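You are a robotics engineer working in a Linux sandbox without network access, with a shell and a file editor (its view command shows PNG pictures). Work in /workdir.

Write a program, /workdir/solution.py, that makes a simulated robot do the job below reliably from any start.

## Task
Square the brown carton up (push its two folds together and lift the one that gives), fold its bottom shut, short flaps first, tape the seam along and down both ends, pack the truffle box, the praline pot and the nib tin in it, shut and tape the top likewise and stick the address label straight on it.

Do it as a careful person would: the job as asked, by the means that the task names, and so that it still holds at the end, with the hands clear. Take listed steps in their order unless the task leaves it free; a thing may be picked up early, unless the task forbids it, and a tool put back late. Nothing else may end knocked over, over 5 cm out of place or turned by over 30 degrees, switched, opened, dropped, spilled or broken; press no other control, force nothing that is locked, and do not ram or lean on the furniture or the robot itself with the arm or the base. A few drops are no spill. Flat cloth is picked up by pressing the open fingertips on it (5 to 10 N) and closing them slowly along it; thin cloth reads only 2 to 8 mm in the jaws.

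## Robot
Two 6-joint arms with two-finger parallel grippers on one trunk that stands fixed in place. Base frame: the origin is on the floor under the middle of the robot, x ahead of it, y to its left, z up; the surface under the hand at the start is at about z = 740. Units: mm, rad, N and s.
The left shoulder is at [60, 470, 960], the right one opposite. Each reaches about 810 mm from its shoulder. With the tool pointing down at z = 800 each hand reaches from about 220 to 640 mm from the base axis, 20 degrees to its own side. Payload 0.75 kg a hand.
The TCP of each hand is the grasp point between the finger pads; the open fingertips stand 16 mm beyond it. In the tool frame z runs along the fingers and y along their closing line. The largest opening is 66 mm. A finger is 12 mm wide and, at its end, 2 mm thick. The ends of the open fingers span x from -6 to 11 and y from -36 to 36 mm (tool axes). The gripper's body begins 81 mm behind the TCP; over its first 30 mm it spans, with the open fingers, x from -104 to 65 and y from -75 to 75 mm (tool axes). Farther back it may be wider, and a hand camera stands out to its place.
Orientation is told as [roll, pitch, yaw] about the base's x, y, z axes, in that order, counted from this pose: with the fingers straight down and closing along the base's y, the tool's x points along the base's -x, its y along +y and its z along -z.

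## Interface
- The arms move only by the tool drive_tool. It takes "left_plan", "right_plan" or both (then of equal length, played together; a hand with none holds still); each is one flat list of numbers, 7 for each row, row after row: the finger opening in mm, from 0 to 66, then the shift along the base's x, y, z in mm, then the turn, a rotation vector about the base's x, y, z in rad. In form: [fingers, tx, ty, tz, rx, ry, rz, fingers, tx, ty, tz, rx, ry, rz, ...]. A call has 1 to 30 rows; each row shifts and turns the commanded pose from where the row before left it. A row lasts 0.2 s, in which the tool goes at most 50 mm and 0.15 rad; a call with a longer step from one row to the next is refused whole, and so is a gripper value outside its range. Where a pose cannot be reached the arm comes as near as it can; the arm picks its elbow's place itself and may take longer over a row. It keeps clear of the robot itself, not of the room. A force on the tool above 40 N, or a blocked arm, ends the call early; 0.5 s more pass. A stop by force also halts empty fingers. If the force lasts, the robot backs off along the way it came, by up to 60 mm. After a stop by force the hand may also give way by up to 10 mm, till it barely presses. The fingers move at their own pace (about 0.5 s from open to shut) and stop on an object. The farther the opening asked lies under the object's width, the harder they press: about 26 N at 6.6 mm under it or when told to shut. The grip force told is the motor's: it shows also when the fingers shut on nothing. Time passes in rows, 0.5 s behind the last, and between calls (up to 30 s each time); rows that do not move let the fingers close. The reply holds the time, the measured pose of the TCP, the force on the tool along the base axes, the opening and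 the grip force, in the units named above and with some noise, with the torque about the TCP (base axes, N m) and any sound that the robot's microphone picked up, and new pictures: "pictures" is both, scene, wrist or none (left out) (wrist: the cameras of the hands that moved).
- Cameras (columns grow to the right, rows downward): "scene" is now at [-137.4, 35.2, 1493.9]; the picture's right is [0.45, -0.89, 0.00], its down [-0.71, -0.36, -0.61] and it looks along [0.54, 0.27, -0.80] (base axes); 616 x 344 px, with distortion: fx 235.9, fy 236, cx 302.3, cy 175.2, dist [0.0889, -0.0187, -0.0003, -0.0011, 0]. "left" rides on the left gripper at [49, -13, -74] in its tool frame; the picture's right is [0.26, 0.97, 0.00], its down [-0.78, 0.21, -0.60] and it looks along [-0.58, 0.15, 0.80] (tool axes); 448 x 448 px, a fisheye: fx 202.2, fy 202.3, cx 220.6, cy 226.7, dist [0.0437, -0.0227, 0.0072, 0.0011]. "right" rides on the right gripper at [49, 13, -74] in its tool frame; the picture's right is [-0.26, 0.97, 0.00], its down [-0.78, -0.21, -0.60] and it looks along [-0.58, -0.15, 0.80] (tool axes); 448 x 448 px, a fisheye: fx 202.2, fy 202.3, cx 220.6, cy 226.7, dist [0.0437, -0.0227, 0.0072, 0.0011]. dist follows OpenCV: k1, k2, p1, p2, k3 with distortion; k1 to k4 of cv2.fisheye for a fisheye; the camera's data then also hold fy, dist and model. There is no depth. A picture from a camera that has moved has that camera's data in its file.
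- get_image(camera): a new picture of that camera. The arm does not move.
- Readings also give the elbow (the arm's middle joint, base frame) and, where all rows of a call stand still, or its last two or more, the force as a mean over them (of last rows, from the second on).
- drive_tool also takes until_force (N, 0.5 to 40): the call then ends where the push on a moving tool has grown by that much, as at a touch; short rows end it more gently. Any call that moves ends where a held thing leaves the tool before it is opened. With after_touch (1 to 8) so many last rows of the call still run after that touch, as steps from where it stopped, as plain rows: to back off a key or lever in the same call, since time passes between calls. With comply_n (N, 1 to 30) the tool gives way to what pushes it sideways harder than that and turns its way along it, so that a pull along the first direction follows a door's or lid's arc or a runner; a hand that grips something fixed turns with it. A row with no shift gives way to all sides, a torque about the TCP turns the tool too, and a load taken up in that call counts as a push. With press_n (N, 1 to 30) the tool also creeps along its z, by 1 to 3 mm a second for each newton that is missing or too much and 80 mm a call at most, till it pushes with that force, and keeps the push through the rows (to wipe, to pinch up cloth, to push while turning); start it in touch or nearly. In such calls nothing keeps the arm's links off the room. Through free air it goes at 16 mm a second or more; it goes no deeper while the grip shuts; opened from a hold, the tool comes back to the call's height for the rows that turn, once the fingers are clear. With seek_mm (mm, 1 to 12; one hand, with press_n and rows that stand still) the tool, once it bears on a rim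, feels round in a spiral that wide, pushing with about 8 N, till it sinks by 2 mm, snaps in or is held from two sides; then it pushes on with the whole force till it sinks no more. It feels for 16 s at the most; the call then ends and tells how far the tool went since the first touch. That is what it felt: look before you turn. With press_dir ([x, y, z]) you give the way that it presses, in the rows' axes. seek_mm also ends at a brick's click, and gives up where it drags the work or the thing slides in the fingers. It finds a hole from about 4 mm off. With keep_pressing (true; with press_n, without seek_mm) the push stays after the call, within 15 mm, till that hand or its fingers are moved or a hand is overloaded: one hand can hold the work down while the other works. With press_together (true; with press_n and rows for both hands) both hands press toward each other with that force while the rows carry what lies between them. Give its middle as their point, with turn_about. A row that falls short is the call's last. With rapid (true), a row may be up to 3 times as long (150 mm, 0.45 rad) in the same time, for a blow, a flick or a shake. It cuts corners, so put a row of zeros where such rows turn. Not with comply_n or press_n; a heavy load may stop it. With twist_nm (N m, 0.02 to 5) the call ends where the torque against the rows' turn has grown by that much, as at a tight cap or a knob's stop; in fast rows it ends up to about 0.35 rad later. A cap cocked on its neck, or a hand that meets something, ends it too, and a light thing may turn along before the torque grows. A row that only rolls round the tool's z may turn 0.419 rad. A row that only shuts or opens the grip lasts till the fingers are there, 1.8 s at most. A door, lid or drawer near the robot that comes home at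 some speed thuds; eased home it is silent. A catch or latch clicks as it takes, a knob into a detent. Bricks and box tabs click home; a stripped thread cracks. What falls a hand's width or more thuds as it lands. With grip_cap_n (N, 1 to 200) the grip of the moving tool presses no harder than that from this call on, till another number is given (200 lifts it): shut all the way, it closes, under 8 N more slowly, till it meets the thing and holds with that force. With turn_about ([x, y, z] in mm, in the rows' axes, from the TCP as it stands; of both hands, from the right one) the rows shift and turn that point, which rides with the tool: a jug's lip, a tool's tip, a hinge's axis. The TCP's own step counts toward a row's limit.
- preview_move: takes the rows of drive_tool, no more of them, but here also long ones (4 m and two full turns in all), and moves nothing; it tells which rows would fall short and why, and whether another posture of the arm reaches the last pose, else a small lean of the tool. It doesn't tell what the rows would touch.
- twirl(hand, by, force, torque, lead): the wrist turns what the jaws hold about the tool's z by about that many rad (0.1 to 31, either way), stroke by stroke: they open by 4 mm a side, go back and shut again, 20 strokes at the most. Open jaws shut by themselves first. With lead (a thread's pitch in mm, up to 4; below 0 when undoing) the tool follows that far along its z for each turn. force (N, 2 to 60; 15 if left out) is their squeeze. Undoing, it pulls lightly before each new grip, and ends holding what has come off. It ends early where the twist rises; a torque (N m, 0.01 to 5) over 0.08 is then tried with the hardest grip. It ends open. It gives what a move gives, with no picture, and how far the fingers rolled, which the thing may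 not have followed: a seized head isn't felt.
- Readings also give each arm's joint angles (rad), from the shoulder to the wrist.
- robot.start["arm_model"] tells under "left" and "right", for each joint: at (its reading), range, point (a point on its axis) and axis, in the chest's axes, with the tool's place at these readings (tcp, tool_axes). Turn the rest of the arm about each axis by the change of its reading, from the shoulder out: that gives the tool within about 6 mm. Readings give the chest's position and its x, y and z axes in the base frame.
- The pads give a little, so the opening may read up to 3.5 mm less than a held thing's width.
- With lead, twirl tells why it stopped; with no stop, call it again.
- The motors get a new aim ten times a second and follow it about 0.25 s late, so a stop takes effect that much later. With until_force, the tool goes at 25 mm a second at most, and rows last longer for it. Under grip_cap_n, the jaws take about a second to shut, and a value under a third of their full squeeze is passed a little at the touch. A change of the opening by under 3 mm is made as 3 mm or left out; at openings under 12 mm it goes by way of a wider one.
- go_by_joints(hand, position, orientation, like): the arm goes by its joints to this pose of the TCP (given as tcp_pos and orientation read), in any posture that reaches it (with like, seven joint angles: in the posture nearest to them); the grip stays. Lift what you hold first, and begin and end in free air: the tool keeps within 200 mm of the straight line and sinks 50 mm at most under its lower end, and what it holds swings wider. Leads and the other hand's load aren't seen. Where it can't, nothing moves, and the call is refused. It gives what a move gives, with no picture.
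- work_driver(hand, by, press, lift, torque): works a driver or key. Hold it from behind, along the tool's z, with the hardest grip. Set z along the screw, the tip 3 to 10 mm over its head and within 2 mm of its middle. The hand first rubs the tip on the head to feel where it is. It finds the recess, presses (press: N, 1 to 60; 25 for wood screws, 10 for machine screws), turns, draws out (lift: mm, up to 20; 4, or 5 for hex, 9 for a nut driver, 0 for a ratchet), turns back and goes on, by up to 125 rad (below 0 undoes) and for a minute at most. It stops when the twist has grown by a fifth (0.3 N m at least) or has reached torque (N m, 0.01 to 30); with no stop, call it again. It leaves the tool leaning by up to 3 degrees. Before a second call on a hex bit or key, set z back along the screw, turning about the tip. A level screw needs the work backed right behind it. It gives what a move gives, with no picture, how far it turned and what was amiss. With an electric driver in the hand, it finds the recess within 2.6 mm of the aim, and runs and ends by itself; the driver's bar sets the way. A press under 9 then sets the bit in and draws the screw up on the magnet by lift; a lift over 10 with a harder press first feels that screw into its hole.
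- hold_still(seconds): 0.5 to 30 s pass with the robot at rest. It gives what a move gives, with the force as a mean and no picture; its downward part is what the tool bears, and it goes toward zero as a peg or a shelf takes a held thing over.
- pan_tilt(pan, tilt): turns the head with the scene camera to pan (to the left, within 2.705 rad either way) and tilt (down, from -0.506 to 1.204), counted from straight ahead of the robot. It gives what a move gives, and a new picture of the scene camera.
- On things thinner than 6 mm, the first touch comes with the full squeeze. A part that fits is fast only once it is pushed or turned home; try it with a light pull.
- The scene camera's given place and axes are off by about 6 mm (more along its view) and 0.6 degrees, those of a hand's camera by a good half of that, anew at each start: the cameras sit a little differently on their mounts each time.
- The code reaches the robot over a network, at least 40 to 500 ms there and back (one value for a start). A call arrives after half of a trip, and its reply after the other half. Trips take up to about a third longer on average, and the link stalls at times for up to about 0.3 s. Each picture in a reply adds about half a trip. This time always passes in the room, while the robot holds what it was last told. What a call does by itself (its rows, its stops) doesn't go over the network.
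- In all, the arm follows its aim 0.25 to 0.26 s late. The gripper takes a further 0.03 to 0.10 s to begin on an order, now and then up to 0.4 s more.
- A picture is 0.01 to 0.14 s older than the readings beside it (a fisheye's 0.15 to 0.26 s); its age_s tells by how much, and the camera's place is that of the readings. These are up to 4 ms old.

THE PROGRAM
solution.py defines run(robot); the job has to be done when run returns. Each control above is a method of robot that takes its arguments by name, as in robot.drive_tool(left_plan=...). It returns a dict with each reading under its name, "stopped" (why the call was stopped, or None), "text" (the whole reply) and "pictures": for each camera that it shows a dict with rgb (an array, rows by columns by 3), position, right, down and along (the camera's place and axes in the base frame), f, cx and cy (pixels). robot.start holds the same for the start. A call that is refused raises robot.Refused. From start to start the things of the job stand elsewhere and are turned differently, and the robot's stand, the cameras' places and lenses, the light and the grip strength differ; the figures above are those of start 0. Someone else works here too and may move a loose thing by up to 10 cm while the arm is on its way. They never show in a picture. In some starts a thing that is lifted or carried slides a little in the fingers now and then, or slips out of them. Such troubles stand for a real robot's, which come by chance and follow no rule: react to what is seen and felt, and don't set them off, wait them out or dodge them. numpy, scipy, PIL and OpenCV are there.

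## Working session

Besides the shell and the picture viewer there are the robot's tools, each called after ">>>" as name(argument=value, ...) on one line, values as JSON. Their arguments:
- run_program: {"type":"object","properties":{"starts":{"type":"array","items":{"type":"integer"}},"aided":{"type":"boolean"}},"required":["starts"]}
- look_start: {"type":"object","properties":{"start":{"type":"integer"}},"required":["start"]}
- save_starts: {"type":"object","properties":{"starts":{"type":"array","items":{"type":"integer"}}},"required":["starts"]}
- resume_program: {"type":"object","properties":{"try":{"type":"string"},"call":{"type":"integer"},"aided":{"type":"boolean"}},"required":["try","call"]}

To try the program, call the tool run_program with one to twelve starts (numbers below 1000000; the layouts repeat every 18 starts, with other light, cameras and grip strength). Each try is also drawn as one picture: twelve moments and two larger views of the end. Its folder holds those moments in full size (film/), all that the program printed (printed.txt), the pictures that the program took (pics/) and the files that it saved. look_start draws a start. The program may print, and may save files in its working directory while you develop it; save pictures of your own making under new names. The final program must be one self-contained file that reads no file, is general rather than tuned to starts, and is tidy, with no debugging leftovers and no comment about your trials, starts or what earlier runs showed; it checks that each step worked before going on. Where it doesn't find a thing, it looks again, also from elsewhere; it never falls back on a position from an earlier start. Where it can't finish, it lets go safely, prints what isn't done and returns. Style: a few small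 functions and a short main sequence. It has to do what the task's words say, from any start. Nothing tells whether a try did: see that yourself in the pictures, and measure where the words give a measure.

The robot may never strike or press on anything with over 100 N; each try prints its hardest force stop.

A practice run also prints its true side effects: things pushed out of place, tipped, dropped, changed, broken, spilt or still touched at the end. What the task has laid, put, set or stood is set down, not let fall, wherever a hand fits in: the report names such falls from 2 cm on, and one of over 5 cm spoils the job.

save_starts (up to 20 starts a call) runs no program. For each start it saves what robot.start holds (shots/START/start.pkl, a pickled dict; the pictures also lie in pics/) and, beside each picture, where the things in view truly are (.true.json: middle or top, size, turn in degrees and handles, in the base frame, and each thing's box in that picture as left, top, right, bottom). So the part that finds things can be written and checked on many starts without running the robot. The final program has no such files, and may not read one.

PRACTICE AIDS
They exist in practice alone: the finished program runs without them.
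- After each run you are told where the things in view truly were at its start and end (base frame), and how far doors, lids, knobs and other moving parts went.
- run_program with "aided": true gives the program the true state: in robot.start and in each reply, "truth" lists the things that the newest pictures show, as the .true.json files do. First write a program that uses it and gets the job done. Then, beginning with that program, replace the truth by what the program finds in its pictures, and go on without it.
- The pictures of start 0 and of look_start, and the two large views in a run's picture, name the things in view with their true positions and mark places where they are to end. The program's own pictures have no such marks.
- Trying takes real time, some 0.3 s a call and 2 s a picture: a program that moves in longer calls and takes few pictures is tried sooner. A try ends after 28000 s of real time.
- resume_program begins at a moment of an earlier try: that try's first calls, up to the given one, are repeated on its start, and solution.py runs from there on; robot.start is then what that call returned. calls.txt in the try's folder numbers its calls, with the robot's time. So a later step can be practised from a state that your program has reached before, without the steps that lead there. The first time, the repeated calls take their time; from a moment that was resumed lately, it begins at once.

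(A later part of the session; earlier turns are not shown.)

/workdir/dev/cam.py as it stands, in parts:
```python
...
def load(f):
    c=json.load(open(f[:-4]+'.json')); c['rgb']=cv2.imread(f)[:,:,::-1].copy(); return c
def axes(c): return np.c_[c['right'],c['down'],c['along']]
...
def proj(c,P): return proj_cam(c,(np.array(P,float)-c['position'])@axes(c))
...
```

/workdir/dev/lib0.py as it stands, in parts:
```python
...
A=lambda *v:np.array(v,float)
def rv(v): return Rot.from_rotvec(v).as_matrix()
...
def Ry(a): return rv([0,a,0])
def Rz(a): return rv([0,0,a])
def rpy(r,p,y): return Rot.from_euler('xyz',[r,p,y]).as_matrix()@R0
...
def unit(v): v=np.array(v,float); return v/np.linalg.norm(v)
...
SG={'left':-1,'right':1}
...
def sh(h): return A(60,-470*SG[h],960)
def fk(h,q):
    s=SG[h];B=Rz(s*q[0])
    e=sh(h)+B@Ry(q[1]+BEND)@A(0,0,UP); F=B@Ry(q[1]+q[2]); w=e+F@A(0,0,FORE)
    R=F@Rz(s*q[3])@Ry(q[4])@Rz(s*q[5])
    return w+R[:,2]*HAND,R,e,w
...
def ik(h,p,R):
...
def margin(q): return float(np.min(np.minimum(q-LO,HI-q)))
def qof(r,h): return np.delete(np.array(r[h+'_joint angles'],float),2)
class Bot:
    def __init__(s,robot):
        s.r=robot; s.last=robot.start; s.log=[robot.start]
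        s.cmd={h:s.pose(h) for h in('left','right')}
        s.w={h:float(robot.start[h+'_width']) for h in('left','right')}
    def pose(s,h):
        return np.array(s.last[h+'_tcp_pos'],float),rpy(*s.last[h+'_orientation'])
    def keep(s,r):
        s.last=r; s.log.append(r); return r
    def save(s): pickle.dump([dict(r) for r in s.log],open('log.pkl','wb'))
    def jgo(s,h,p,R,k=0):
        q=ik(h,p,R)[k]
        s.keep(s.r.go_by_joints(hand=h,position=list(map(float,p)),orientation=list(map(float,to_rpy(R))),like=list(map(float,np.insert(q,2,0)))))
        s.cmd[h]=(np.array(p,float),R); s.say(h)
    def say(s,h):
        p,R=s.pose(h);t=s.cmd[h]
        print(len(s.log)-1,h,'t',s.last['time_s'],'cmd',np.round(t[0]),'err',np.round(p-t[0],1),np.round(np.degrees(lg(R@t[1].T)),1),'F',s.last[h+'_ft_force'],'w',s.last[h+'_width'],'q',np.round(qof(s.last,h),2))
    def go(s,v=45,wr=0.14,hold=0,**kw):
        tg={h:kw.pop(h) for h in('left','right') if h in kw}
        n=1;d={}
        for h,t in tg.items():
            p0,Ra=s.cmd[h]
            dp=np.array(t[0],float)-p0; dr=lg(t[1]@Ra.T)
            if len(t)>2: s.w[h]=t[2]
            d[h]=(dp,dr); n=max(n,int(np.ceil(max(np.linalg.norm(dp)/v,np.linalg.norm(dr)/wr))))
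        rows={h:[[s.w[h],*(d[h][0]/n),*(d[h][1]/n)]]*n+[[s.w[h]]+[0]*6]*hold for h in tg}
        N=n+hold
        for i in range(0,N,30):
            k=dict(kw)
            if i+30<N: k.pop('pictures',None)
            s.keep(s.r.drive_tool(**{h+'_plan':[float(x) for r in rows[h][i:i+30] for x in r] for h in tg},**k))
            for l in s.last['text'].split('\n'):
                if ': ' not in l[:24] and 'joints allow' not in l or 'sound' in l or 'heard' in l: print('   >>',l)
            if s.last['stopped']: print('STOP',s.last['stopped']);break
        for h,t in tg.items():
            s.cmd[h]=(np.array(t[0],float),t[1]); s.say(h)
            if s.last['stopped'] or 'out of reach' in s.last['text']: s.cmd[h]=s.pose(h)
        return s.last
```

View /tmp/m.png

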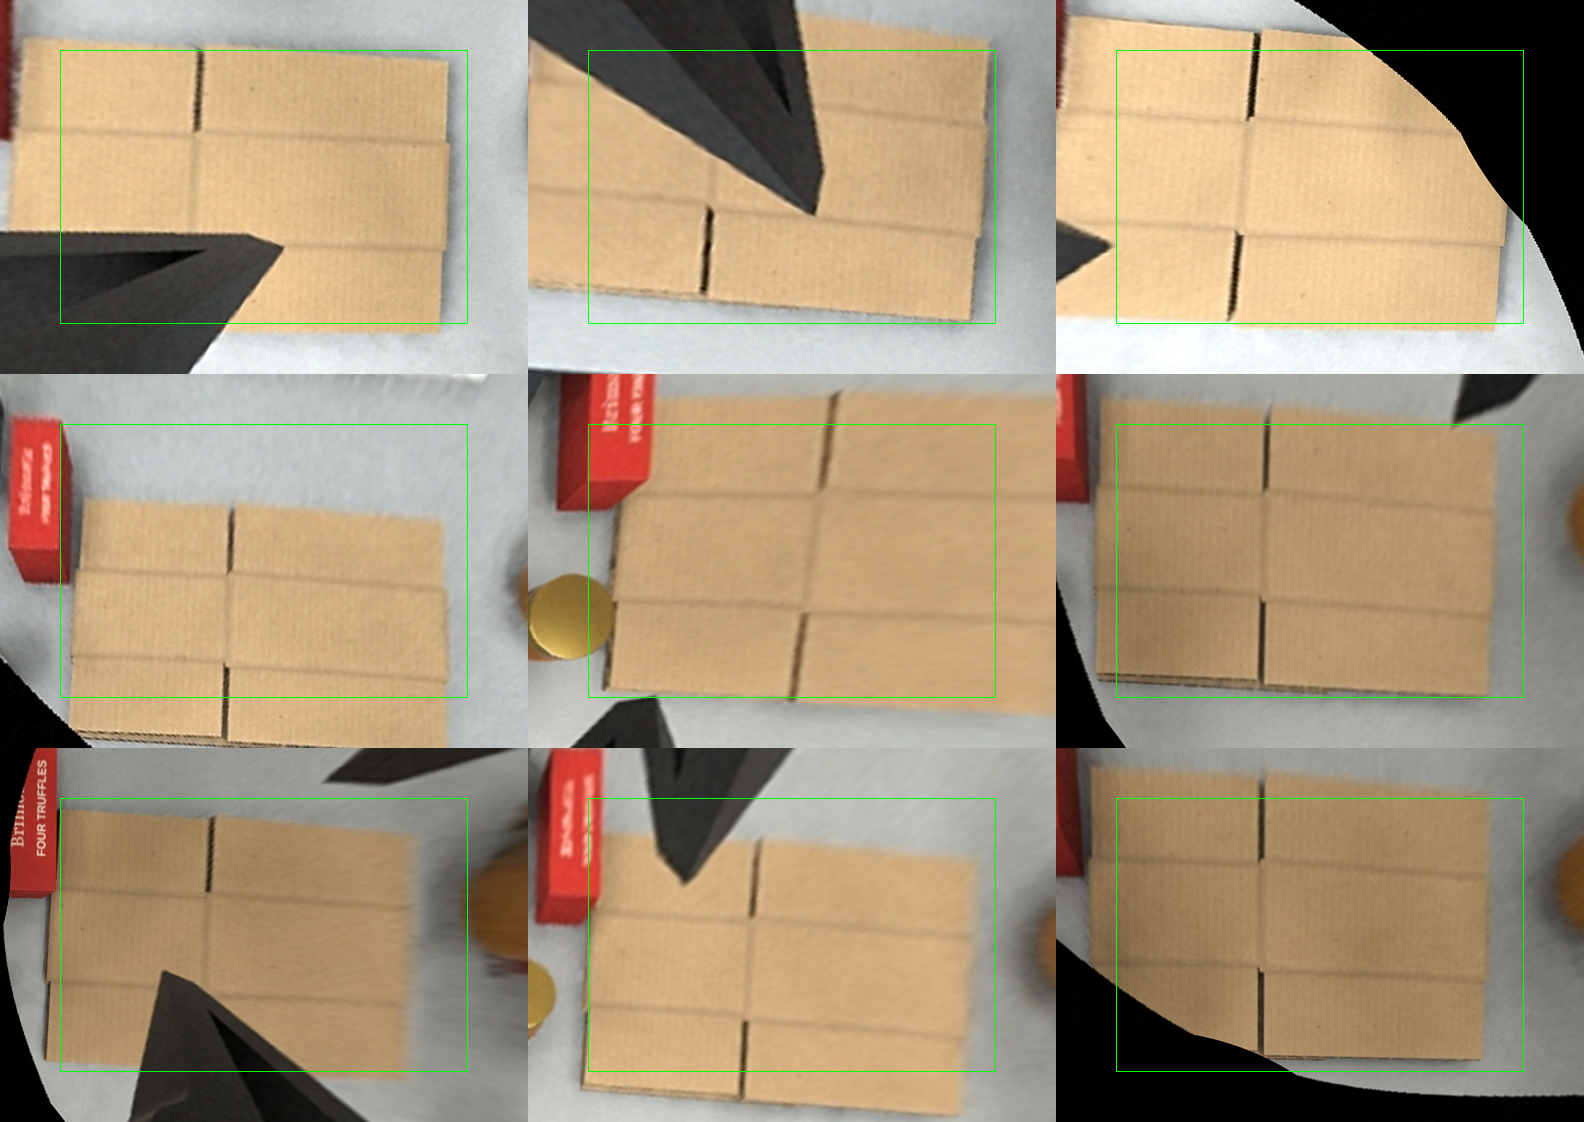

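```bash
cd /workdir; cat > dev/pnp0.py <<'EOF'
import sys; sys.path.insert(0,'/workdir/dev')
from cam import *
from lib0 import *
from scipy.optimize import least_squares
from scipy.ndimage import map_coordinates as mc
def seg(a,b,n,kind,nrm):
    t=(np.arange(n)+.5)/n; P=np.outer(1-t,a)+np.outer(t,b)
    return [(p,kind,np.array(nrm,float)) for p in P]
zl=lambda y:752.5-(y+95)/150*5
M=[]
for x,xl,s in((357,360,-1),(603,600,1)):
    M+=seg([x,-102,753],[x,-308,753],20,0,[s,0,0])+seg([xl,-88,zl(-88)],[xl,48,zl(48)],14,0,[s,0,0])
    M+=seg([480+s*56,-95,752.5],[480+s*115,-95,752.5],8,1,[0,1,0])
    M+=seg([480+s*54,-313,753],[480+s*118,-313,753],7,0,[0,-1,0])+seg([480+s*54,53,zl(53)],[480+s*115,53,zl(53)],7,0,[0,1,0])
    M+=seg([480+s*48,-102,753],[480+s*48,-308,753],20,2,[1,0,0])
M+=seg([438,-316,753],[522,-316,753],8,0,[0,-1,0])
MP=np.array([m[0] for m in M]);MK=np.array([m[1] for m in M]);MN=np.array([m[2] for m in M])
def moved(c,x):
    d=dict(c);R=rv(x[:3]);d['position']=np.array(c['position'])+x[3:]
    for k in('right','down','along'): d[k]=R@c[k]
    return d
def fit(c):
    im=c['rgb'].astype(np.float32);g=cv2.GaussianBlur(im,(0,0),.7);S=g.sum(2)+1
    a=(g[...,0]-g[...,2])/S;b=(g[...,0]-g[...,1])/S
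    card=(a>.1)&(a<.26)&(b<.14)&(S>200)
    table=(a<.07)&(S>270)
    sc=cv2.GaussianBlur(card*1.-table*1.,(0,0),2)
    gx,gy=np.meshgrid(np.linspace(330,630,25),np.linspace(-345,85,36));G=np.c_[gx.ravel(),gy.ravel(),np.full(gx.size,752)]
    W=np.where((abs(G[:,0]-480)<123)&(abs(G[:,1]+130)<186),1,-2.)
    def score(x):
        u=proj(moved(c,x),G);return (mc(sc,[u[:,1],u[:,0]],order=1)*W).sum()
    rng=np.random.default_rng(0);x=np.zeros(6);sd=A(.08,.08,.06,8,8,8)
    for it in range(12):
        X=x+sd*rng.normal(size=(120,6));s=np.array([score(v)-((v[3:]/8)**2).sum() for v in X]);E=X[np.argsort(-s)[:15]];x=E.mean(0);sd=E.std(0)*1.2
    for rad in(8,5,3,2.5):
        d=moved(c,x);u=proj(d,MP);T=np.cross(MN,[0,0,1]);t=proj(d,MP+T)-u;n=np.c_[-t[:,1],t[:,0]];n/=np.linalg.norm(n,axis=1)[:,None]
        n*=np.sign(((proj(d,MP+MN)-u)*n).sum(1))[:,None];t=np.c_[-n[:,1],n[:,0]]
        ss=np.arange(-rad-3,rad+3.01,.25);Q=u[:,None]+ss[None,:,None]*n[:,None]
        smp=lambda I:sum(mc(I,[Q[...,1]+k*t[:,1:2],Q[...,0]+k*t[:,0:1]],order=1) for k in(-2,-1,0,1,2))/5
        rb=smp(g[...,0]-g[...,2]);lum=smp(S);cd=smp(card*1.);tb=smp(table*1.)
        e0=rb[:,8:-16]-rb[:,16:-8];e1=(lum[:,4:-20]+lum[:,20:-4])/2-lum[:,12:-12]
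        E=np.where(MK[:,None]==0,e0,e1);k=E.argmax(1);I=np.arange(len(k))
        ok=(cd[I,k]>.8)&np.where(MK==0,(tb[I,k+24]>.6)&(E[I,k]>15),(cd[I,k+24]>.8)&(E[I,k]>8))&(k>0)&(k<E.shape[1]-1)
        facing=((np.array(d['position'])-MP)*MN).sum(1)>0
        ok&=~((MK==0)&facing)|(rad>4)
        q=Q[I,k+12]
        f=lambda x:np.r_[((proj(moved(c,x),MP)-q)*n).sum(1)[ok],x[3:]/30]
        r=least_squares(f,x,loss='soft_l1',f_scale=.5,x_scale=[.01]*3+[3]*3);x=r.x
    cov=np.linalg.inv(r.jac.T@r.jac)
    return x,ok,q,n,np.median(abs(r.fun)),np.sqrt(np.diag(cov))*.5
if __name__=='__main__':
  for run in sys.argv[1:]:
    L=pickle.load(open(f'/workdir/runs/{run}/log.pkl','rb'));out=[]
    for r in L[1:]:
        for h,c in r['pictures'].items():
            if h=='scene': continue
            x,ok,q,n,res,sd=fit(c);p,R=np.array(r[h+'_tcp_pos']),rpy(*r[h+'_orientation'])
            dR=rv(x[:3]);dp=np.array(c['position'])+x[3:]+dR@(p-c['position'])-p
            out.append(dict(h=h,q=qof(r,h),c={k:v for k,v in c.items() if k!='rgb'},x=x,P=MP[ok],uv=q[ok],n=n[ok],F=r[h+'_ft_force'],M=r[h+'_moment'],p=p,R=R,res=res,sd=sd,dp=dp))
            print(h,ok.sum(),'%.2f'%res,'rot',np.round(np.degrees(x[:3]),1),'tool',np.round(np.degrees(x[:3]@R),1),'dtcp',np.round(dp,1),'sd %.1f'%sd[3:].max(),np.round(qof(r,h),1))
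    pickle.dump(out,open(f'/workdir/runs/{run}/pnp.pkl','wb'))
EOF
python3 dev/pnp0.py 005_start0; python3 dev/pnp0.py 005_start16 | cut -c1-95 | awk 'NR%3==1'
```

```text
right 114 0.26 rot [-4.3 -0.9  2.2] tool [ 2.3  3.9 -1.9] dtcp [ 2.3  0.  -5.9] sd 2.2 [ 0.5  0.5  1.  -0.   1.7 -0.8]
right 61 0.07 rot [-4.7  0.2  3.8] tool [ 4.9  1.2 -3.2] dtcp [ 5.2 -0.5 -6.7] sd 6.5 [ 0.1 -0.3  2.1  0.5  1.3  0.1]
right 117 0.25 rot [-4.6 -1.1  4.1] tool [-4.4  3.7 -2.5] dtcp [-5.7 -3.7 -9.5] sd 0.6 [ 0.4  0.6  1.3  0.4  1.5 -2.1]
right 118 0.04 rot [-2.5 -3.9  2.2] tool [-0.1 -4.8 -2. ] dtcp [14.7  9.8  9.1] sd 1.2 [ 1.4  0.3  1.4 -0.6  1.6  1.7]
right 96 0.23 rot [-2.3 -3.4  4.6] tool [-1.   4.  -4.6] dtcp [ 8.  11.1  9.6] sd 0.9 [ 1.3  0.3  2.  -1.2  1.  -1.8]
right 139 0.25 rot [-4.2 -0.9  4.8] tool [ 2.8  3.4 -4.7] dtcp [-2.4  6.1 -8. ] sd 0.5 [ 0.4  0.4  1.7  0.5  0.9 -0.5]
right 145 0.25 rot [-5.  -0.9  3.4] tool [ 2.7 -4.1 -3.6] dtcp [12.3  0.3 -8.7] sd 1.3 [0.5 0.1 1.7 0.3 1.2 1.4]
right 118 0.25 rot [-4.1 -2.2  3.3] tool [-2.6 -3.5 -3.7] dtcp [15.2 -1.5 -2.6] sd 0.6 [ 0.9  0.5  1.4 -0.1  1.2  2.6]
right 101 0.22 rot [-4.1 -2.   2.6] tool [ 5.  -1.1 -1.2] dtcp [10.6  5.2 -2.2] sd 1.4 [ 0.9  0.6  1.2 -0.1  1.7  0.6]
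right 112 0.09 rot [-2.4 -3.1  5.3] tool [-1.4 -2.7 -5.9] dtcp [ 5.1 20.5  5.5] sd 0.6 [ 1.1  0.1  2.4 -1.5  0.6  2.1]
right 140 0.26 rot [-4.1 -2.   3.7] tool [ 2.4  3.2 -4.3] dtcp [8.  4.  1.1] sd 0.8 [ 0.9  0.2  1.8 -0.6  1.1 -0.7]
right 83 0.15 rot [-2.6 -3.4  4.5] tool [ 3.1 -0.  -5.4] dtcp [3.1 9.4 3.1] sd 1.7 [ 1.3  0.3  1.9 -0.8  0.9  0. ]
right 135 0.25 rot [-3.9 -0.5  5.1] tool [ 4.4  1.4 -4.5] dtcp [ -0.2   7.6 -10.7] sd 0.5 [0.2 0.5 1.6 0.8 1.  0.1]
right 127 0.25 rot [-5.5 -1.1  3.6] tool [-2.2 -4.5 -4.4] dtcp [  3.    1.7 -18.2] sd 1.6 [0.3 0.4 1.3 0.6 1.1 2.5]
right 141 0.26 rot [-4.7 -2.3  3.9] tool [-0.4 -2.8 -5.9] dtcp [10.6  6.5 -2.7] sd 0.6 [ 0.8  0.3  1.7 -0.2  0.6  2.3]
right 148 0.25 rot [-4.9 -1.   3.2] tool [-1.7 -3.7 -4.4] dtcp [  9.8  -5.6 -10.1] sd 1.5 [ 0.4 -0.3  2.   0.4  1.   2.5]
right 146 0.25 rot [-4.8 -1.5  0.9] tool [ 4.8 -0.2 -1.6] dtcp [13.7  8.5 -3.6] sd 1.3 [ 0.8  0.6  0.8 -0.1  1.7  0.5]
right 115 0.04 rot [-3.6 -2.8  4.6] tool [ 1.7  0.7 -6.2] dtcp [ 2.8  7.5 -1.8] sd 0.9 [ 0.9 -0.1  2.2 -0.2  0.6  0.1]
right 109 0.24 rot [-4.3 -2.6  2.6] tool [ 0.1  3.2 -4.7] dtcp [ 5.6  3.  -6. ] sd 1.6 [ 0.9  0.1  1.6 -0.2  1.  -1.1]
right 112 0.03 rot [-3.8 -1.9  2.5] tool [ 4.2 -1.7 -1.9] dtcp [11.5  3.5 -7.4] sd 1.2 [0.8 0.5 1.  0.3 1.6 0.8]
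right 110 0.26 rot [-4.1 -2.8  2.1] tool [-2.1 -4.2 -2.6] dtcp [17.3  0.7 -5. ] sd 1.3 [1.  0.6 1.  0.  1.4 2.5]
right 118 0.25 rot [-4.2 -0.3  3.8] tool [ 4.6 -2.8 -1.7] dtcp [  4.2   4.  -17.5] sd 1.4 [0.3 0.4 1.5 0.9 1.4 1. ]
left 138 0.03 rot [0.7 3.1 2.3] tool [ 1.4 -2.1 -3. ] dtcp [ -1.6   8.  -12.5] sd 0.9 [0.5 0.3 2.4 2.5 0.7 0.4]
left 116 0.03 rot [-3.7  1.2  1.2] tool [ 1.4 -2.8 -2.6] dtcp [-6.5 -7.1  3.1] sd 1.0 [ 1.3  0.7  0.8 -0.3  1.3 -0.1]
left 118 0.24 rot [-2.4 -0.3  3.7] tool [-2.7 -0.7 -3.4] dtcp [ 0.3 -3.9  3. ] sd 0.7 [ 0.7  0.7  1.2  0.4  0.7 -1.5]
left 99 0.01 rot [-2.  -0.   3.6] tool [ 2.4 -1.4 -3.1] dtcp [ 6.6  3.  -0.1] sd 2.1 [ 0.6 -0.1  2.2  0.8  0.6  0.6]
left 103 0.02 rot [-4.2  1.7 -0.7] tool [ 3.5 -0.8 -2.8] dtcp [-8.1 -4.1 -0.3] sd 1.6 [ 1.2  0.7  1.1 -0.8  0.9  1. ]
left 92 0.04 rot [-3.6  0.4  2.1] tool [-0.1 -3.3 -2.6] dtcp [-1.4 -5.9  0.4] sd 1.6 [ 1.1  0.4  1.4 -0.   1.2 -0.5]
left 103 0.04 rot [-3.8  1.2  1.8] tool [ 2.7  1.7 -3. ] dtcp [-6.3 -6.   5.4] sd 1.1 [ 1.2  0.3  1.5 -0.2  0.9  1.7]
left 146 0.03 rot [-1.7  0.6  4.2] tool [ 0.8  3.5 -2.9] dtcp [ 1.4  0.8 -2.4] sd 1.5 [0.5 0.5 1.3 0.9 1.1 2.5]
left 136 0.23 rot [-1.4 -0.3  4.1] tool [-3.1 -1.1 -2.8] dtcp [-1.8 -3.7 -0.4] sd 0.7 [ 0.5  1.   0.7  0.7  1.4 -1.5]
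left 83 0.03 rot [-3.6  1.6  1.7] tool [-0.1  3.  -3.1] dtcp [-6.5 -7.1  6.5] sd 1.4 [ 1.3  0.7  1.  -0.1  0.9  2.8]
left 137 0.22 rot [-3.  -0.   2.9] tool [-1.8 -2.6 -2.8] dtcp [ 1.4 -4.8  1.4] sd 0.7 [ 0.9  0.6  1.3  0.3  0.9 -1. ]
left 132 0.02 rot [-3.7 -0.1  2.6] tool [ 3.1  1.  -3.1] dtcp [ 6.   0.3 -0.9] sd 1.6 [0.6 0.1 1.7 0.3 0.8 1.3]
left 146 0.26 rot [-2.5  0.2  3.5] tool [ 1.5  3.  -2.7] dtcp [ 0.1 -3.2  0.1] sd 1.2 [0.7 0.9 0.6 0.5 1.4 2.2]
left 116 0.25 rot [-3.4  0.7  2.9] tool [-2.7 -1.6 -3.2] dtcp [ 1.5 -1.5  2.3] sd 1.0 [ 0.8  1.   0.5  0.3  1.1 -1.4]
left 144 0.23 rot [0.2 0.9 3.8] tool [ 1.9 -2.6 -2.2] dtcp [ 2.  -2.4 -6. ] sd 1.2 [0.3 0.8 1.2 1.1 1.6 0.1]
left 111 0.02 rot [-4.   0.3  1.8] tool [ 3.3  1.  -2.8] dtcp [ 1.4 -2.9  1.9] sd 2.1 [ 0.9 -0.   1.8  0.   1.   1.3]
left 116 0.24 rot [-1.8  0.2  3.4] tool [ 1.9 -2.  -2.7] dtcp [ 5.2 -2.  -0.3] sd 0.7 [0.7 0.7 1.3 0.6 0.9 0.2]
left 135 0.20 rot [-0.4  1.6  4.1] tool [ 2.8  0.4 -3.3] dtcp [ 2.4  7.6 -6.8] sd 1.3 [0.6 0.3 1.9 1.6 0.5 1.4]
left 140 0.04 rot [-3.7  0.2  2.3] tool [ 0.6 -3.2 -2.9] dtcp [ 2.  -2.   1.3] sd 1.3 [ 0.8  0.4  1.3  0.2  0.9 -0.3]
left 144 0.25 rot [-2.1  1.3  3.8] tool [ 1.5  2.4 -3.6] dtcp [6.4 3.6 2.3] sd 1.1 [0.9 0.5 1.5 1.  0.5 2.2]
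left 145 0.02 rot [-0.4  0.7  4.1] tool [ 2.1  2.1 -3. ] dtcp [ 5.4  3.1 -4.2] sd 1.1 [0.5 0.2 2.  1.2 0.9 1.9]
left 99 0.03 rot [-3.7  0.5  1. ] tool [ 2.6 -1.8 -2.2] dtcp [-4.9 -6.8  1. ] sd 1.1 [ 1.3  0.9  0.5 -0.4  1.7  0.4]
right 133 0.24 rot [-0.7  2.7  3.4] tool [-2.1  1.6 -3.5] dtcp [ 5.  -9.1 -1.4] sd 1.7 [ 0.5  0
right 126 0.03 rot [-3.9  1.1  1.3] tool [ 2.5 -0.4 -3.4] dtcp [ 8.8 -7.3  5.3] sd 1.1 [ 1.4  0
right 148 0.25 rot [-1.3  2.1  3.8] tool [ 3.5  0.5 -2.8] dtcp [ 5.6 -3.2 -0.7] sd 1.3 [0.5 0.1
right 113 0.17 rot [-3.5 -1.9  1.4] tool [ 1.8 -1.  -3.7] dtcp [12.5 -7.4  4. ] sd 0.6 [ 1.1  0
right 144 0.25 rot [-0.1  0.7  4.2] tool [ 0.9  3.  -3. ] dtcp [-0.2  0.2 -1. ] sd 0.5 [0.2 0.5
right 154 0.24 rot [-1.2  1.4  3.8] tool [ 2.2 -2.  -3. ] dtcp [ 5.1 -5.1 -5. ] sd 1.3 [ 0.4 -0
right 123 0.22 rot [-3.   1.   2.6] tool [-2.5  0.8 -3.2] dtcp [10.4 -9.  -3.3] sd 1.4 [ 0.9  0
right 126 0.26 rot [ 0.8 -0.1  3.8] tool [ 2.3  1.5 -2.7] dtcp [ 1.  -4.4 -0.6] sd 1.4 [0.3 0.4
left 118 0.22 rot [ 2.5 -0.1 -3.2] tool [2.2 1.1 3.2] dtcp [-1.7 -4.5 -8.7] sd 0.7 [ 0.7  0.7  
left 86 0.06 rot [ 2.7 -0.2 -2.7] tool [0.4 2.3 3. ] dtcp [ 9.5  4.2 -4.4] sd 1.9 [ 1.1  0.4  1
left 126 0.20 rot [ 1.9 -0.4 -2.9] tool [2.  1.9 2.2] dtcp [-5.  -2.8 -7.8] sd 0.8 [ 0.5  1.   
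left 125 0.03 rot [ 2.1  1.3 -4. ] tool [-3.1  1.3  3.3] dtcp [ 12.4   3.5 -13.1] sd 1.6 [0.6 0
left 146 0.10 rot [ 0.1 -0.5 -4. ] tool [-2.2  2.8  1.9] dtcp [-0.8 -4.6 -9.6] sd 1.2 [0.3 0.8 
left 137 0.21 rot [-0.4 -1.4 -4.7] tool [-3.7  0.1  3.2] dtcp [-0.8 -9.9 -9.1] sd 1.3 [0.6 0.3 
left 145 0.03 rot [-0.3 -0.3 -4.8] tool [-3.1 -2.   3.1] dtcp [-0.9 -3.6 -9.8] sd 1.0 [0.5 0.2 
```

```bash
cd /workdir; cat > dev/fit0.py <<'EOF'
import sys; sys.path.insert(0,'/workdir/dev')
from cam import *
from lib0 import *
from scipy.optimize import least_squares
np.set_printoptions(precision=2,suppress=True,linewidth=170)
def jac(h,q):
    s=SG[h];B=Rz(s*q[0]);F=B@Ry(q[1]+q[2]);G=F@Rz(s*q[3]);p,R,e,w=fk(h,q)
    ax=[A(0,0,s),B[:,1],B[:,1],s*F[:,2],G[:,1],s*R[:,2]];o=[sh(h),sh(h),e,e,w,w]
    return np.array([np.r_[np.cross(a,p-b),a] for a,b in zip(ax,o)]).T,ax,o
def grav(h,q):
    p,R,e,w=fk(h,q);J,ax,o=jac(h,q)
    ms=[((sh(h)+e)/2+(e-sh(h))*.2,.8,1),((e+w)/2,.75,2),(w+R[:,2]*80,.8,4)]
    return np.array([sum(m*9.81*np.cross(c-o[j],[0,0,-1])@ax[j]/1000 for c,m,k in ms if j<=k) for j in range(6)])
def camof(d,x,mode):
    h=d['h'];q=ik(h,d['p'],d['R'])[0];g=grav(h,q)
    dq=x[:6].copy()
    if mode>=1: dq[1:5]+=x[12:16]*g[1:5]
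    if mode>=2: dq[1:5]+=x[16:20]*np.tanh(g[1:5]/.05)
    if mode>=3:
        J=jac(h,q)[0];tau=J[:3].T@np.array(d['F'])/1000+J[3:].T@np.array(d['M']);dq+=x[20:26]*np.tanh(tau/A(.5,.5,.5,.1,.1,.03))
    p,R,_,_=fk(h,q+dq);c=dict(d['c'])
    Rc=d['R'].T@axes(c);pc=d['R'].T@(c['position']-d['p'])
    Rn=R@rv(x[6:9])@Rc;c['position']=p+R@(pc+x[9:12]*100)
    c['right'],c['down'],c['along']=Rn.T
    return c,p,R
for run in sys.argv[1:]:
  D=pickle.load(open(f'/workdir/runs/{run}/pnp.pkl','rb'))
  for h in('right','left'):
    E=[d for d in D if d['h']==h]
    for mode in range(4):
        def f(x): return np.concatenate([((proj(camof(d,x,mode)[0],d['P'])-d['uv'])*d['n']).sum(1) for d in E]+[x*5])
        r=least_squares(f,np.zeros(26),loss='soft_l1',f_scale=.7,x_scale=.01);x=r.x
        print(run,h,mode,'rms %.2f'%np.sqrt(np.mean(r.fun**2)),'off',np.degrees(x[:6]),'cam',np.degrees(x[6:9]),x[9:12]*100,'\n      comp',np.degrees(x[12:16]),'play',np.degrees(x[16:20]),np.degrees(x[20:26]))
EOF
python3 dev/fit0.py 005_start0 005_start16
```

```text
005_start0 right 0 rms 0.79 off [ 1.28  0.64 -0.81 -4.76  0.89 42.35] cam [ -0.05  -0.09 -43.44] [ -2.59 -31.24   5.26] 
      comp [0. 0. 0. 0.] play [0. 0. 0. 0.] [0. 0. 0. 0. 0. 0.]
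005_start0 right 1 rms 0.64 off [ 1.29  2.13 -1.02 -4.79  1.22 30.75] cam [ -0.07  -0.07 -31.74] [  0.04 -21.57   2.33] 
      comp [-0.11 -0.16 -0.61 -0.22] play [0. 0. 0. 0.] [0. 0. 0. 0. 0. 0.]
005_start0 right 2 rms 0.63 off [ 1.3   1.12 -0.53 -4.79  1.26 34.95] cam [ -0.08  -0.08 -35.91] [ -0.67 -25.11   2.05] 
      comp [-0.11 -0.17 -0.43  0.12] play [ 1.12 -0.53 -0.06 -0.07] [0. 0. 0. 0. 0. 0.]
005_start0 right 3 rms 0.62 off [ 1.3   1.07 -0.5  -4.79  1.26 29.12] cam [ -0.07  -0.09 -30.07] [  0.4  -20.04   2.14] 
      comp [-0.1  -0.19 -0.34  0.15] play [ 1.07 -0.5  -0.08 -0.08] [-0.01  0.04 -0.01  0.   -0.01  0.01]
005_start0 left 0 rms 0.83 off [  0.25  -0.05   0.28   0.93  -2.77 149.88] cam [ -0.02   0.42 147.41] [-83.35  48.69  -1.22] 
      comp [0. 0. 0. 0.] play [0. 0. 0. 0.] [0. 0. 0. 0. 0. 0.]
005_start0 left 1 rms 0.76 off [  0.2   -1.41   1.04   0.99  -3.   154.25] cam [ -0.19   0.23 151.89] [-84.9   46.28   1.47] 
      comp [0.09 0.   0.22 0.06] play [0. 0. 0. 0.] [0. 0. 0. 0. 0. 0.]
005_start0 left 2 rms 0.74 off [  0.21  -0.7    0.54   0.98  -3.01 151.51] cam [ -0.2    0.22 149.12] [-83.16  48.1    1.39] 
      comp [ 0.08 -0.01  0.19 -0.24] play [-0.7   0.54  0.03  0.1 ] [0. 0. 0. 0. 0. 0.]
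005_start0 left 3 rms 0.70 off [  0.22  -0.69   0.54   1.    -3.05 145.7 ] cam [ -0.28   0.19 143.27] [-78.77  51.48   0.81] 
      comp [ 0.08 -0.01 -0.01 -0.25] play [-0.69  0.54  0.11  0.12] [ 0.04  0.06  0.09 -0.1  -0.13 -0.1 ]
005_start16 right 0 rms 1.16 off [ -0.53  -0.    -0.42  -0.65   2.31 -89.09] cam [ 0.19 -0.05 85.56] [-57.47  38.32   3.68] 
      comp [0. 0. 0. 0.] play [0. 0. 0. 0.] [0. 0. 0. 0. 0. 0.]
005_start16 right 1 rms 0.86 off [ -0.42   2.48  -0.51  -0.71   2.95 -71.29] cam [ 0.08 -0.05 68.02] [-41.64  38.01  -1.21] 
      comp [-0.17 -0.37 -0.89 -0.19] play [0. 0. 0. 0.] [0. 0. 0. 0. 0. 0.]
005_start16 right 2 rms 0.86 off [ -0.41   1.3   -0.28  -0.7    2.99 -69.63] cam [ 0.09 -0.06 66.39] [-40.19  37.86  -1.5 ] 
      comp [-0.18 -0.38 -0.66  0.17] play [ 1.3  -0.28 -0.07 -0.07] [0. 0. 0. 0. 0. 0.]
005_start16 right 3 rms 0.84 off [ -0.4    1.23  -0.37  -0.74   2.97 -67.92] cam [ 0.15 -0.05 64.67] [-38.94  37.83  -1.74] 
      comp [-0.15 -0.32 -0.8   0.08] play [ 1.23 -0.37 -0.04 -0.06] [-0.01  0.03 -0.06 -0.05  0.04 -0.04]
005_start16 left 0 rms 0.80 off [  0.19   0.38  -0.72  -1.79   2.27 151.54] cam [ -0.62  -0.71 153.34] [-80.8   46.62   5.88] 
      comp [0. 0. 0. 0.] play [0. 0. 0. 0.] [0. 0. 0. 0. 0. 0.]
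005_start16 left 1 rms 0.73 off [  0.23   1.71  -1.41  -1.85   2.51 143.31] cam [ -0.47  -0.47 145.06] [-76.65  50.66   3.24] 
      comp [-0.08 -0.01 -0.39 -0.2 ] play [0. 0. 0. 0.] [0. 0. 0. 0. 0. 0.]
005_start16 left 2 rms 0.69 off [  0.22   0.87  -0.74  -1.86   2.53 132.2 ] cam [ -0.49  -0.38 133.97] [-68.94  55.21   3.16] 
      comp [-0.08  0.   -0.37  0.2 ] play [ 0.87 -0.74 -0.03 -0.13] [0. 0. 0. 0. 0. 0.]
005_start16 left 3 rms 0.69 off [  0.22   0.85  -0.73  -1.86   2.52 131.61] cam [ -0.48  -0.4  133.38] [-68.49  55.49   3.42] 
      comp [-0.08 -0.   -0.39  0.18] play [ 0.85 -0.73 -0.05 -0.1 ] [-0.04  0.02 -0.01  0.    0.02 -0.  ]
```

```bash
cd /workdir; cat > dev/servo0.py <<'EOF'
import sys; sys.path.insert(0,'/workdir/dev')
from lib0 import *
np.set_printoptions(precision=3,suppress=True,linewidth=170)
def jac(h,q):
    s=SG[h];B=Rz(s*q[0]);F=B@Ry(q[1]+q[2]);G=F@Rz(s*q[3]);p,R,e,w=fk(h,q)
    ax=[A(0,0,s),B[:,1],B[:,1],s*F[:,2],G[:,1],s*R[:,2]];o=[sh(h),sh(h),e,e,w,w]
    return np.array([np.r_[np.cross(a,p-b)/1000,a] for a,b in zip(ax,o)]).T,ax,o
def gbasis(h,q):
    p,R,e,w=fk(h,q);J,ax,o=jac(h,q)
    vs=[(unit(e-sh(h)),1),(unit(w-e),2),(R[:,2],4),(R[:,0],5)]
    return np.array([[np.cross(v,[0,0,-1])@ax[j]*(j<=k) for v,k in vs] for j in range(6)])
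rng=np.random.default_rng(1);C=A(480,-130,750)
camt={'left':A(49,-13,-74),'right':A(49,13,-74)}
T=[]
for h in('right','left'):
    n=0
    while n<22:
        p=A(rng.uniform(250,650),rng.uniform(-400,200),rng.uniform(860,1050))
        R=rv(np.r_[rng.normal(0,.5,2),0])@rpy(0,0,rng.uniform(-2.5,2.5))
        qs=ik(h,p,R)
        if not qs or margin(qs[0])<0.12 or qs[0][4]<0.3 or R[2,2]>-0.3: continue
        v=unit(C-p-R@camt[h])@R
        if v@unit(A(-.3,0,.95))<0.9: continue
        T.append((h,p,R));n+=1
for run in('005_start0','005_start16'):
  L=pickle.load(open(f'/workdir/runs/{run}/log.pkl','rb'));P=[r for r in L[1:] if r['pictures']]
  for hh in SG:
    X=[];Y=[];DQ=[];prev=None
    for (h,p,R),r in zip(T,P):
        if h!=hh: continue
        q=ik(h,r[h+'_tcp_pos'],rpy(*r[h+'_orientation']))[0];qc=ik(h,p,R)[0]
        tau=jac(h,q)[0].T@np.r_[r[h+'_ft_force'],r[h+'_moment']]
        X.append(np.c_[tau,gbasis(h,q)]);Y.append(q-qc);DQ.append(qc-(qc if prev is None else prev));prev=qc
    X=np.array(X);Y=np.array(Y);DQ=np.array(DQ)
    for j in range(6):
        c=np.linalg.lstsq(X[:,j],Y[:,j],rcond=1e-6)[0]
        print(run,hh,j,'kp %.0f'%(1/c[0]),'g',c[1:]*1000,'res %.4f'%(Y[:,j]-X[:,j]@c).std(),'sd %.4f'%Y[:,j].std(),'tau*sign: %.2f +- %.2f'%((X[1:,j,0]*np.sign(DQ[1:,j])).mean(),(X[1:,j,0]*np.sign(DQ[1:,j])).std()))
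EOF
python3 dev/servo0.py
```

```text
005_start0 left 0 kp -4322 g [0. 0. 0. 0.] res 0.0015 sd 0.0015 tau*sign: 0.09 +- 1.03
005_start0 left 1 kp -9000 g [-19.602  36.745  -8.494   2.721] res 0.0120 sd 0.0129 tau*sign: 0.09 +- 0.98
005_start0 left 2 kp 344 g [ 0.     7.843  0.997 -1.023] res 0.0036 sd 0.0082 tau*sign: -2.30 +- 0.60
005_start0 left 3 kp 359 g [ 0.     0.    11.968 -0.07 ] res 0.0038 sd 0.0057 tau*sign: -0.04 +- 0.20
005_start0 left 4 kp -1266 g [0.    0.    3.431 1.054] res 0.0034 sd 0.0040 tau*sign: 0.84 +- 1.78
005_start0 left 5 kp 43 g [0.    0.    0.    1.978] res 0.0047 sd 0.0049 tau*sign: -0.01 +- 0.05
005_start0 right 0 kp -1368 g [0. 0. 0. 0.] res 0.0031 sd 0.0031 tau*sign: 0.05 +- 0.54
005_start0 right 1 kp 148 g [-10.257  16.486   9.876   2.989] res 0.0086 sd 0.0104 tau*sign: -0.18 +- 0.77
005_start0 right 2 kp 304 g [-0.     7.224  3.122  2.123] res 0.0030 sd 0.0062 tau*sign: -1.36 +- 0.86
005_start0 right 3 kp -90 g [ 0.     0.    11.81  -1.237] res 0.0037 sd 0.0056 tau*sign: 0.02 +- 0.16
005_start0 right 4 kp -670 g [-0.     0.    -0.088 -1.723] res 0.0026 sd 0.0031 tau*sign: 0.33 +- 1.04
005_start0 right 5 kp -139 g [ 0.     0.     0.    -4.488] res 0.0043 sd 0.0045 tau*sign: -0.01 +- 0.03
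005_start16 left 0 kp -14208 g [0. 0. 0. 0.] res 0.0025 sd 0.0025 tau*sign: -0.01 +- 0.96
005_start16 left 1 kp 2958 g [-17.743  36.717  -9.475   3.896] res 0.0101 sd 0.0112 tau*sign: 0.18 +- 0.93
005_start16 left 2 kp 543 g [ 0.     2.774  5.567 -2.739] res 0.0041 sd 0.0061 tau*sign: -2.04 +- 0.75
005_start16 left 3 kp 479 g [ 0.    -0.     9.371  0.929] res 0.0039 sd 0.0051 tau*sign: 0.01 +- 0.18
005_start16 left 4 kp 4552 g [0.    0.    6.38  1.208] res 0.0038 sd 0.0042 tau*sign: 0.72 +- 1.67
005_start16 left 5 kp 69 g [ 0.     0.     0.    -0.228] res 0.0040 sd 0.0040 tau*sign: -0.01 +- 0.04
005_start16 right 0 kp -1420 g [0. 0. 0. 0.] res 0.0016 sd 0.0016 tau*sign: 0.10 +- 0.63
005_start16 right 1 kp 128 g [-12.728  16.416  12.728   4.11 ] res 0.0083 sd 0.0111 tau*sign: -0.24 +- 0.85
005_start16 right 2 kp 276 g [-0.     8.141 -2.859  3.261] res 0.0030 sd 0.0074 tau*sign: -1.53 +- 0.87
005_start16 right 3 kp 341 g [ 0.     0.    13.402 -2.994] res 0.0032 sd 0.0058 tau*sign: 0.03 +- 0.20
005_start16 right 4 kp -642 g [-0.     0.     5.816 -1.57 ] res 0.0038 sd 0.0045 tau*sign: 0.46 +- 1.13
005_start16 right 5 kp 9804 g [ 0.     0.     0.    -7.098] res 0.0047 sd 0.0052 tau*sign: -0.01 +- 0.04
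```

```bash
cd /workdir; python3 - <<'EOF'
s=open('dev/lib0.py').read()
s=s.replace("class Bot:","LOG=open('log.txt','w') if __name__!='lib0' else None\ndef say(*a): print(*a,file=LOG,flush=True)\nclass Bot:").replace("        print(len","        s.last['cmd_'+h]=t\n        say(len").replace("print('   >>'","say('   >>'").replace("print('STOP'","say('STOP'")
s=s.replace("s.last=r; s.log.append(r); return r","r=dict(r); s.last=r; s.log.append(r); return r")
open('dev/lib0.py','w').write(s)
EOF
cat dev/lib0.py > solution.py; cat >> solution.py <<'EOF'
def run(robot):
    b=Bot(robot)
    rng=np.random.default_rng(2)
    h='right'
    b.go(left=(A(300,400,1050),rpy(0,0,0)))
    n=0
    while n<16:
        p=A(rng.uniform(250,650),rng.uniform(-500,-50),rng.uniform(900,1050))
        R=rv(np.r_[rng.normal(0,.6,2),0])@rpy(0,0,rng.uniform(-2,2))
        qs=ik(h,p,R)
        if not qs or margin(qs[0])<0.25 or qs[0][4]<0.5 or R[2,2]>0: continue
        try: b.jgo(h,p,R)
        except robot.Refused as e: continue
        q=qs[0];n+=1
        for sc in(.06,.06,.06,.02,.02,.005):
            q=qs[0]+np.clip(q-qs[0]+rng.normal(0,sc,6),-.12,.12);p,R,_,_=fk(h,q)
            b.go(**{h:(p,R)},v=20,hold=int(rng.integers(0,3)))
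    b.jgo(h,A(380,-620,850),rpy(0,0,0))
    say('press')
    for z in(790,775,765,755,745,735,745,755,765,775,790): b.go(right=(A(380,-620,z),rpy(0,0,0),0),v=5,hold=2)
    say('until')
    b.go(right=(A(380,-620,735),rpy(0,0,0),0),v=4,until_force=6); say(b.last['text'])
    b.go(right=b.cmd[h],hold=3)
    b.go(right=(b.cmd[h][0]+A(0,0,50),b.cmd[h][1]),hold=3)
    b.go(right=(A(380,-620,775),rpy(0,0,0)),hold=3)
    b.go(right=b.cmd[h],hold=10,press_n=8); say(b.last['text'])
    b.go(right=b.cmd[h],hold=3)
    b.go(right=(b.cmd[h][0]+A(0,0,50),b.cmd[h][1]),hold=3)
    b.save()
EOF
```

```text
(no output)
```

>>> run_program(starts=[0])

```text
start 0: the program ran to its end; ended at 175 s after 132 calls; force stops 1, the hardest at 50 N; side effects: none; picture: runs/006_start0/film.png
truly, at the start (base frame, mm): truffle box middle [578.0, 88.0, 757.0], turned 3.0 degrees; brown carton inside top [438.0, -55.0, 818.0], turned -90.0 degrees; praline pot middle [405.0, 134.0, 773.0], turned 6.0 degrees; nib tin middle [380.0, 346.0, 776.0], turned 5.0 degrees; address label middle [615.0, 200.0, 815.0], turned -90.0 degrees; brown carton left bottom flap middle [398.0, -20.0, 748.0], turned to 0.0 degrees (shut 90.0, open 0.0); brown carton front bottom flap middle [394.0, -55.0, 742.0], turned to 0.0 degrees (shut 90.0, open 0.0); brown carton back bottom flap middle [394.0, -205.0, 751.0], turned to 0.0 degrees (shut 90.0, open 0.0); brown carton left wall middle [480.0, -20.0, 748.0], turned to 2.0 degrees (shut 90.0, open 0.0); brown carton back wall middle [480.0, -205.0, 751.0], turned to 178.0 degrees (shut 90.0, open 0.0); brown carton left top flap middle [562.0, -20.0, 748.0], turned to 0.0 degrees (shut 90.0, open 0.0); brown carton front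 top flap middle [566.0, -55.0, 742.0], turned to 0.0 degrees (shut 90.0, open 0.0)
truly, at the end (base frame, mm): truffle box middle [578.0, 88.0, 757.0], turned 3.0 degrees; brown carton inside top [438.0, -55.0, 818.0], turned -90.0 degrees; praline pot middle [405.0, 134.0, 773.0], turned 6.0 degrees; nib tin middle [380.0, 346.0, 776.0], turned 5.0 degrees; address label middle [615.0, 200.0, 815.0], turned -90.0 degrees; red tape gun middle [504.0, -466.0, 769.0], turned 10.0 degrees; brown carton right wall middle [480.0, -240.0, 744.0], turned to 2.0 degrees (shut 90.0, open 0.0); brown carton back bottom flap middle [394.0, -205.0, 751.0], turned to 0.0 degrees (shut 90.0, open 0.0); brown carton right top flap middle [562.0, -240.0, 744.0], turned to -0.0 degrees (shut 90.0, open 0.0); brown carton back wall middle [480.0, -205.0, 751.0], turned to 178.0 degrees (shut 90.0, open 0.0)
truly, parts that move: brown carton left bottom flap turns from 90 (shut) to 0 (open) degrees: 0 at the start, 0 to 0 on the way, 0 at the end; brown carton front bottom flap turns from 90 (shut) to 0 (open) degrees: 0 at the start, 0 to 0 on the way, 0 at the end; brown carton back bottom flap turns from 90 (shut) to 0 (open) degrees: 0 at the start, 0 to 0 on the way, 0 at the end; brown carton left wall turns from 90 (shut) to 0 (open) degrees: 2 at the start, 2 to 2 on the way, 2 at the end; brown carton back wall turns from 90 (shut) to 0 (open) degrees: 178 at the start, 178 to 178 on the way, 178 at the end; brown carton left top flap turns from 90 (shut) to 0 (open) degrees: 0 at the start, 0 to 0 on the way, 0 at the end; brown carton front top flap turns from 90 (shut) to 0 (open) degrees: 0 at the start, 0 to 0 on the way, 0 at the end; brown carton back top flap turns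 from 90 (shut) to 0 (open) degrees: 0 at the start, 0 to 0 on the way, 0 at the end
```

```bash
cd /workdir; sed -n '/^press/,$p' runs/006_start0/log.txt | grep -v "^left\|^chest\|^head\|elbow\|joint\|orientation\|finger_force\|_width\|time_s" | cut -c1-250 | sed 's/ w .*//'; cat > dev/servo1.py <<'EOF'
import sys; sys.path.insert(0,'/workdir/dev')
from lib0 import *
np.set_printoptions(precision=2,suppress=True,linewidth=170)
def jac(h,q):
    s=SG[h];B=Rz(s*q[0]);F=B@Ry(q[1]+q[2]);G=F@Rz(s*q[3]);p,R,e,w=fk(h,q)
    ax=[A(0,0,s),B[:,1],B[:,1],s*F[:,2],G[:,1],s*R[:,2]];o=[sh(h),sh(h),e,e,w,w]
    return np.array([np.r_[np.cross(a,p-b)/1000,a] for a,b in zip(ax,o)]).T,ax,o
def gbasis(h,q):
    p,R,e,w=fk(h,q);J,ax,o=jac(h,q)
    vs=[(unit(e-sh(h)),1),(unit(w-e),2),(R[:,2],4),(R[:,0],5)]
    return np.array([[np.cross(v,[0,0,-1])@ax[j]*(j<=k) for v,k in vs] for j in range(6)])
if __name__=='__main__':
  L=pickle.load(open('/workdir/runs/006_start0/log.pkl','rb'));h='right'
  L=[r for r in L if 'cmd_right' in r][:112]
  QC=np.array([ik(h,*r['cmd_right'][:2])[0] for r in L]);Q=np.array([ik(h,r[h+'_tcp_pos'],rpy(*r[h+'_orientation']))[0] for r in L])
  G=np.array([gbasis(h,q) for q in Q]);D=np.diff(QC,axis=0,prepend=QC[:1]);k=np.arange(112)%7
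  TAU=np.array([jac(h,q)[0].T@np.r_[r[h+'_ft_force'],r[h+'_moment']] for q,r in zip(Q,L)])
  import matplotlib; matplotlib.use('Agg'); import matplotlib.pyplot as plt
  fig,ax=plt.subplots(2,6,figsize=(18,6))
  for j in range(6):
    m=(k>0)&(abs(D[:,j])>.03);X=np.c_[G[:,j],np.sign(D[:,j])];c=np.linalg.lstsq(X[m],(Q-QC)[m,j],rcond=1e-6)[0]
    print(j,c*1000,'res',((Q-QC)[m,j]-X[m]@c).std()*1000)
    e=(Q-QC)[:,j]-X[:,:4]@c[:4]
    ax[0,j].plot(D[k>0,j],e[k>0]*1000,'.');ax[0,j].plot(np.clip(D[k==0,j],-.2,.2),e[k==0]*1000,'r.');ax[1,j].plot(TAU[:,j],e*1000,'.')
  plt.tight_layout();plt.savefig('/tmp/m.png',dpi=80)
EOF
python3 dev/servo1.py
```

```text
press
115 right t 147.9 cmd [ 380. -620.  790.] err [-1.4  0.7 -1.4] [-0.   0.2  0.1] F [0.9, 0.2, 2.4]
116 right t 149.5 cmd [ 380. -620.  775.] err [-1.3  0.8 -1.6] [0.1 0.3 0.2] F [0.6, 0.0, 3.1]
117 right t 150.9 cmd [ 380. -620.  765.] err [-1.4  0.9 -1.2] [0.1 0.3 0.2] F [1.4, 0.0, 2.3]
118 right t 152.2 cmd [ 380. -620.  755.] err [-1.6  0.8 -0.1] [-0.   0.2  0.2] F [0.3, -1.0, 8.3]
119 right t 153.6 cmd [ 380. -620.  745.] err [-0.9  0.5  9. ] [-0.1  0.1  0.2] F [-12.3, 4.2, 35.0]
   >> stopped in row 2 (right hand): the force on the tool passed its limit at 50 N (the readings are from after the stop); the commanded pose is now the measured one
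STOP stopped in row 2 (right hand): the force on the tool passed its limit at 50 N (the readings are from after the stop); the commanded pose is now the measured one
120 right t 154.5 cmd [ 380. -620.  735.] err [ 0.  -0.4 20.2] [-0.2 -0.1  0.2] F [0.0, 1.0, 0.5]
121 right t 156.0 cmd [ 380. -620.  745.] err [ 0.2 -0.9  9.3] [-0.3 -0.3  0.2] F [-9.9, 3.8, 28.9]
122 right t 157.4 cmd [ 380. -620.  755.] err [ 0.  -0.3  0.1] [-0.2 -0.1  0.2] F [0.2, 0.5, 1.7]
123 right t 158.8 cmd [ 380. -620.  765.] err [-3.3  1.  -5.9] [0.3 0.8 0.2] F [3.2, -2.0, -5.4]
124 right t 160.1 cmd [ 380. -620.  775.] err [-3.6  1.  -6. ] [0.3 0.9 0.2] F [2.0, -1.0, -5.2]
125 right t 161.7 cmd [ 380. -620.  790.] err [-4.8  1.5 -8.1] [0.4 1.2 0.2] F [-0.1, -1.0, -4.8]
until
   >> stopped in row 12 (right hand): the force on the tool changed by as much as was asked; the commanded pose now lies on the row's line, as far along as the tool got
STOP stopped in row 12 (right hand): the force on the tool changed by as much as was asked; the commanded pose now lies on the row's line, as far along as the tool got
126 right t 164.6 cmd [ 380. -620.  735.] err [ 0.3 -0.1 20.1] [-0.1 -0.   0.2] F [-0.9, 0.3, 0.6]
right_tcp_pos: [380.3, -620.1, 755.1]
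right_ft_force: [-0.9, 0.3, 0.6]
right_moment: [-0.1, -0.17, 0.01]
stops so far: 1, the hardest at 50 N
stopped in row 12 (right hand): the force on the tool changed by as much as was asked; the commanded pose now lies on the row's line, as far along as the tool got
127 right t 166.0 cmd [ 380. -620.  755.] err [-0.1  0.1  0.1] [-0.   0.1  0. ] F [2.9, -0.6, -0.2]
128 right t 167.5 cmd [ 380. -620.  805.] err [-3.8  1.7 -6. ] [ 0.5  1.2 -0. ] F [0.6, -0.1, -4.9]
129 right t 168.9 cmd [ 380. -620.  775.] err [0.5 0.  2.3] [-0.1 -0.1 -0.1] F [-1.0, -0.1, 2.5]
130 right t 171.7 cmd [ 380. -620.  775.] err [  0.9   0.1 -20.2] [-0.2 -0.1 -0.2] F [-3.5, 2.3, 12.2]
right_tcp_pos: [380.9, -619.9, 754.8]
right_ft_force: [-3.5, 2.3, 12.2]
right_mean force: [-1.71, 0.47, 8.07]
right_moment: [-0.02, -0.11, 0.07]
stops so far: 1, the hardest at 50 N
131 right t 173.0 cmd [ 380. -620.  775.] err [  0.9   0.1 -20.2] [-0.2 -0.1 -0.2] F [-3.4, 1.8, 11.0]
132 right t 174.6 cmd [ 380. -620.  825.] err [ -3.1   1.8 -29.7] [ 0.4  1.3 -0.2] F [0.8, -0.5, -4.8]Traceback (most recent call last):
  File "/workdir/dev/servo1.py", line 18, in <module>
    import matplotlib; matplotlib.use('Agg'); import matplotlib.pyplot as plt
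    ^^^^^^^^^^^^^^^^^
ModuleNotFoundError: No module named 'matplotlib'
```

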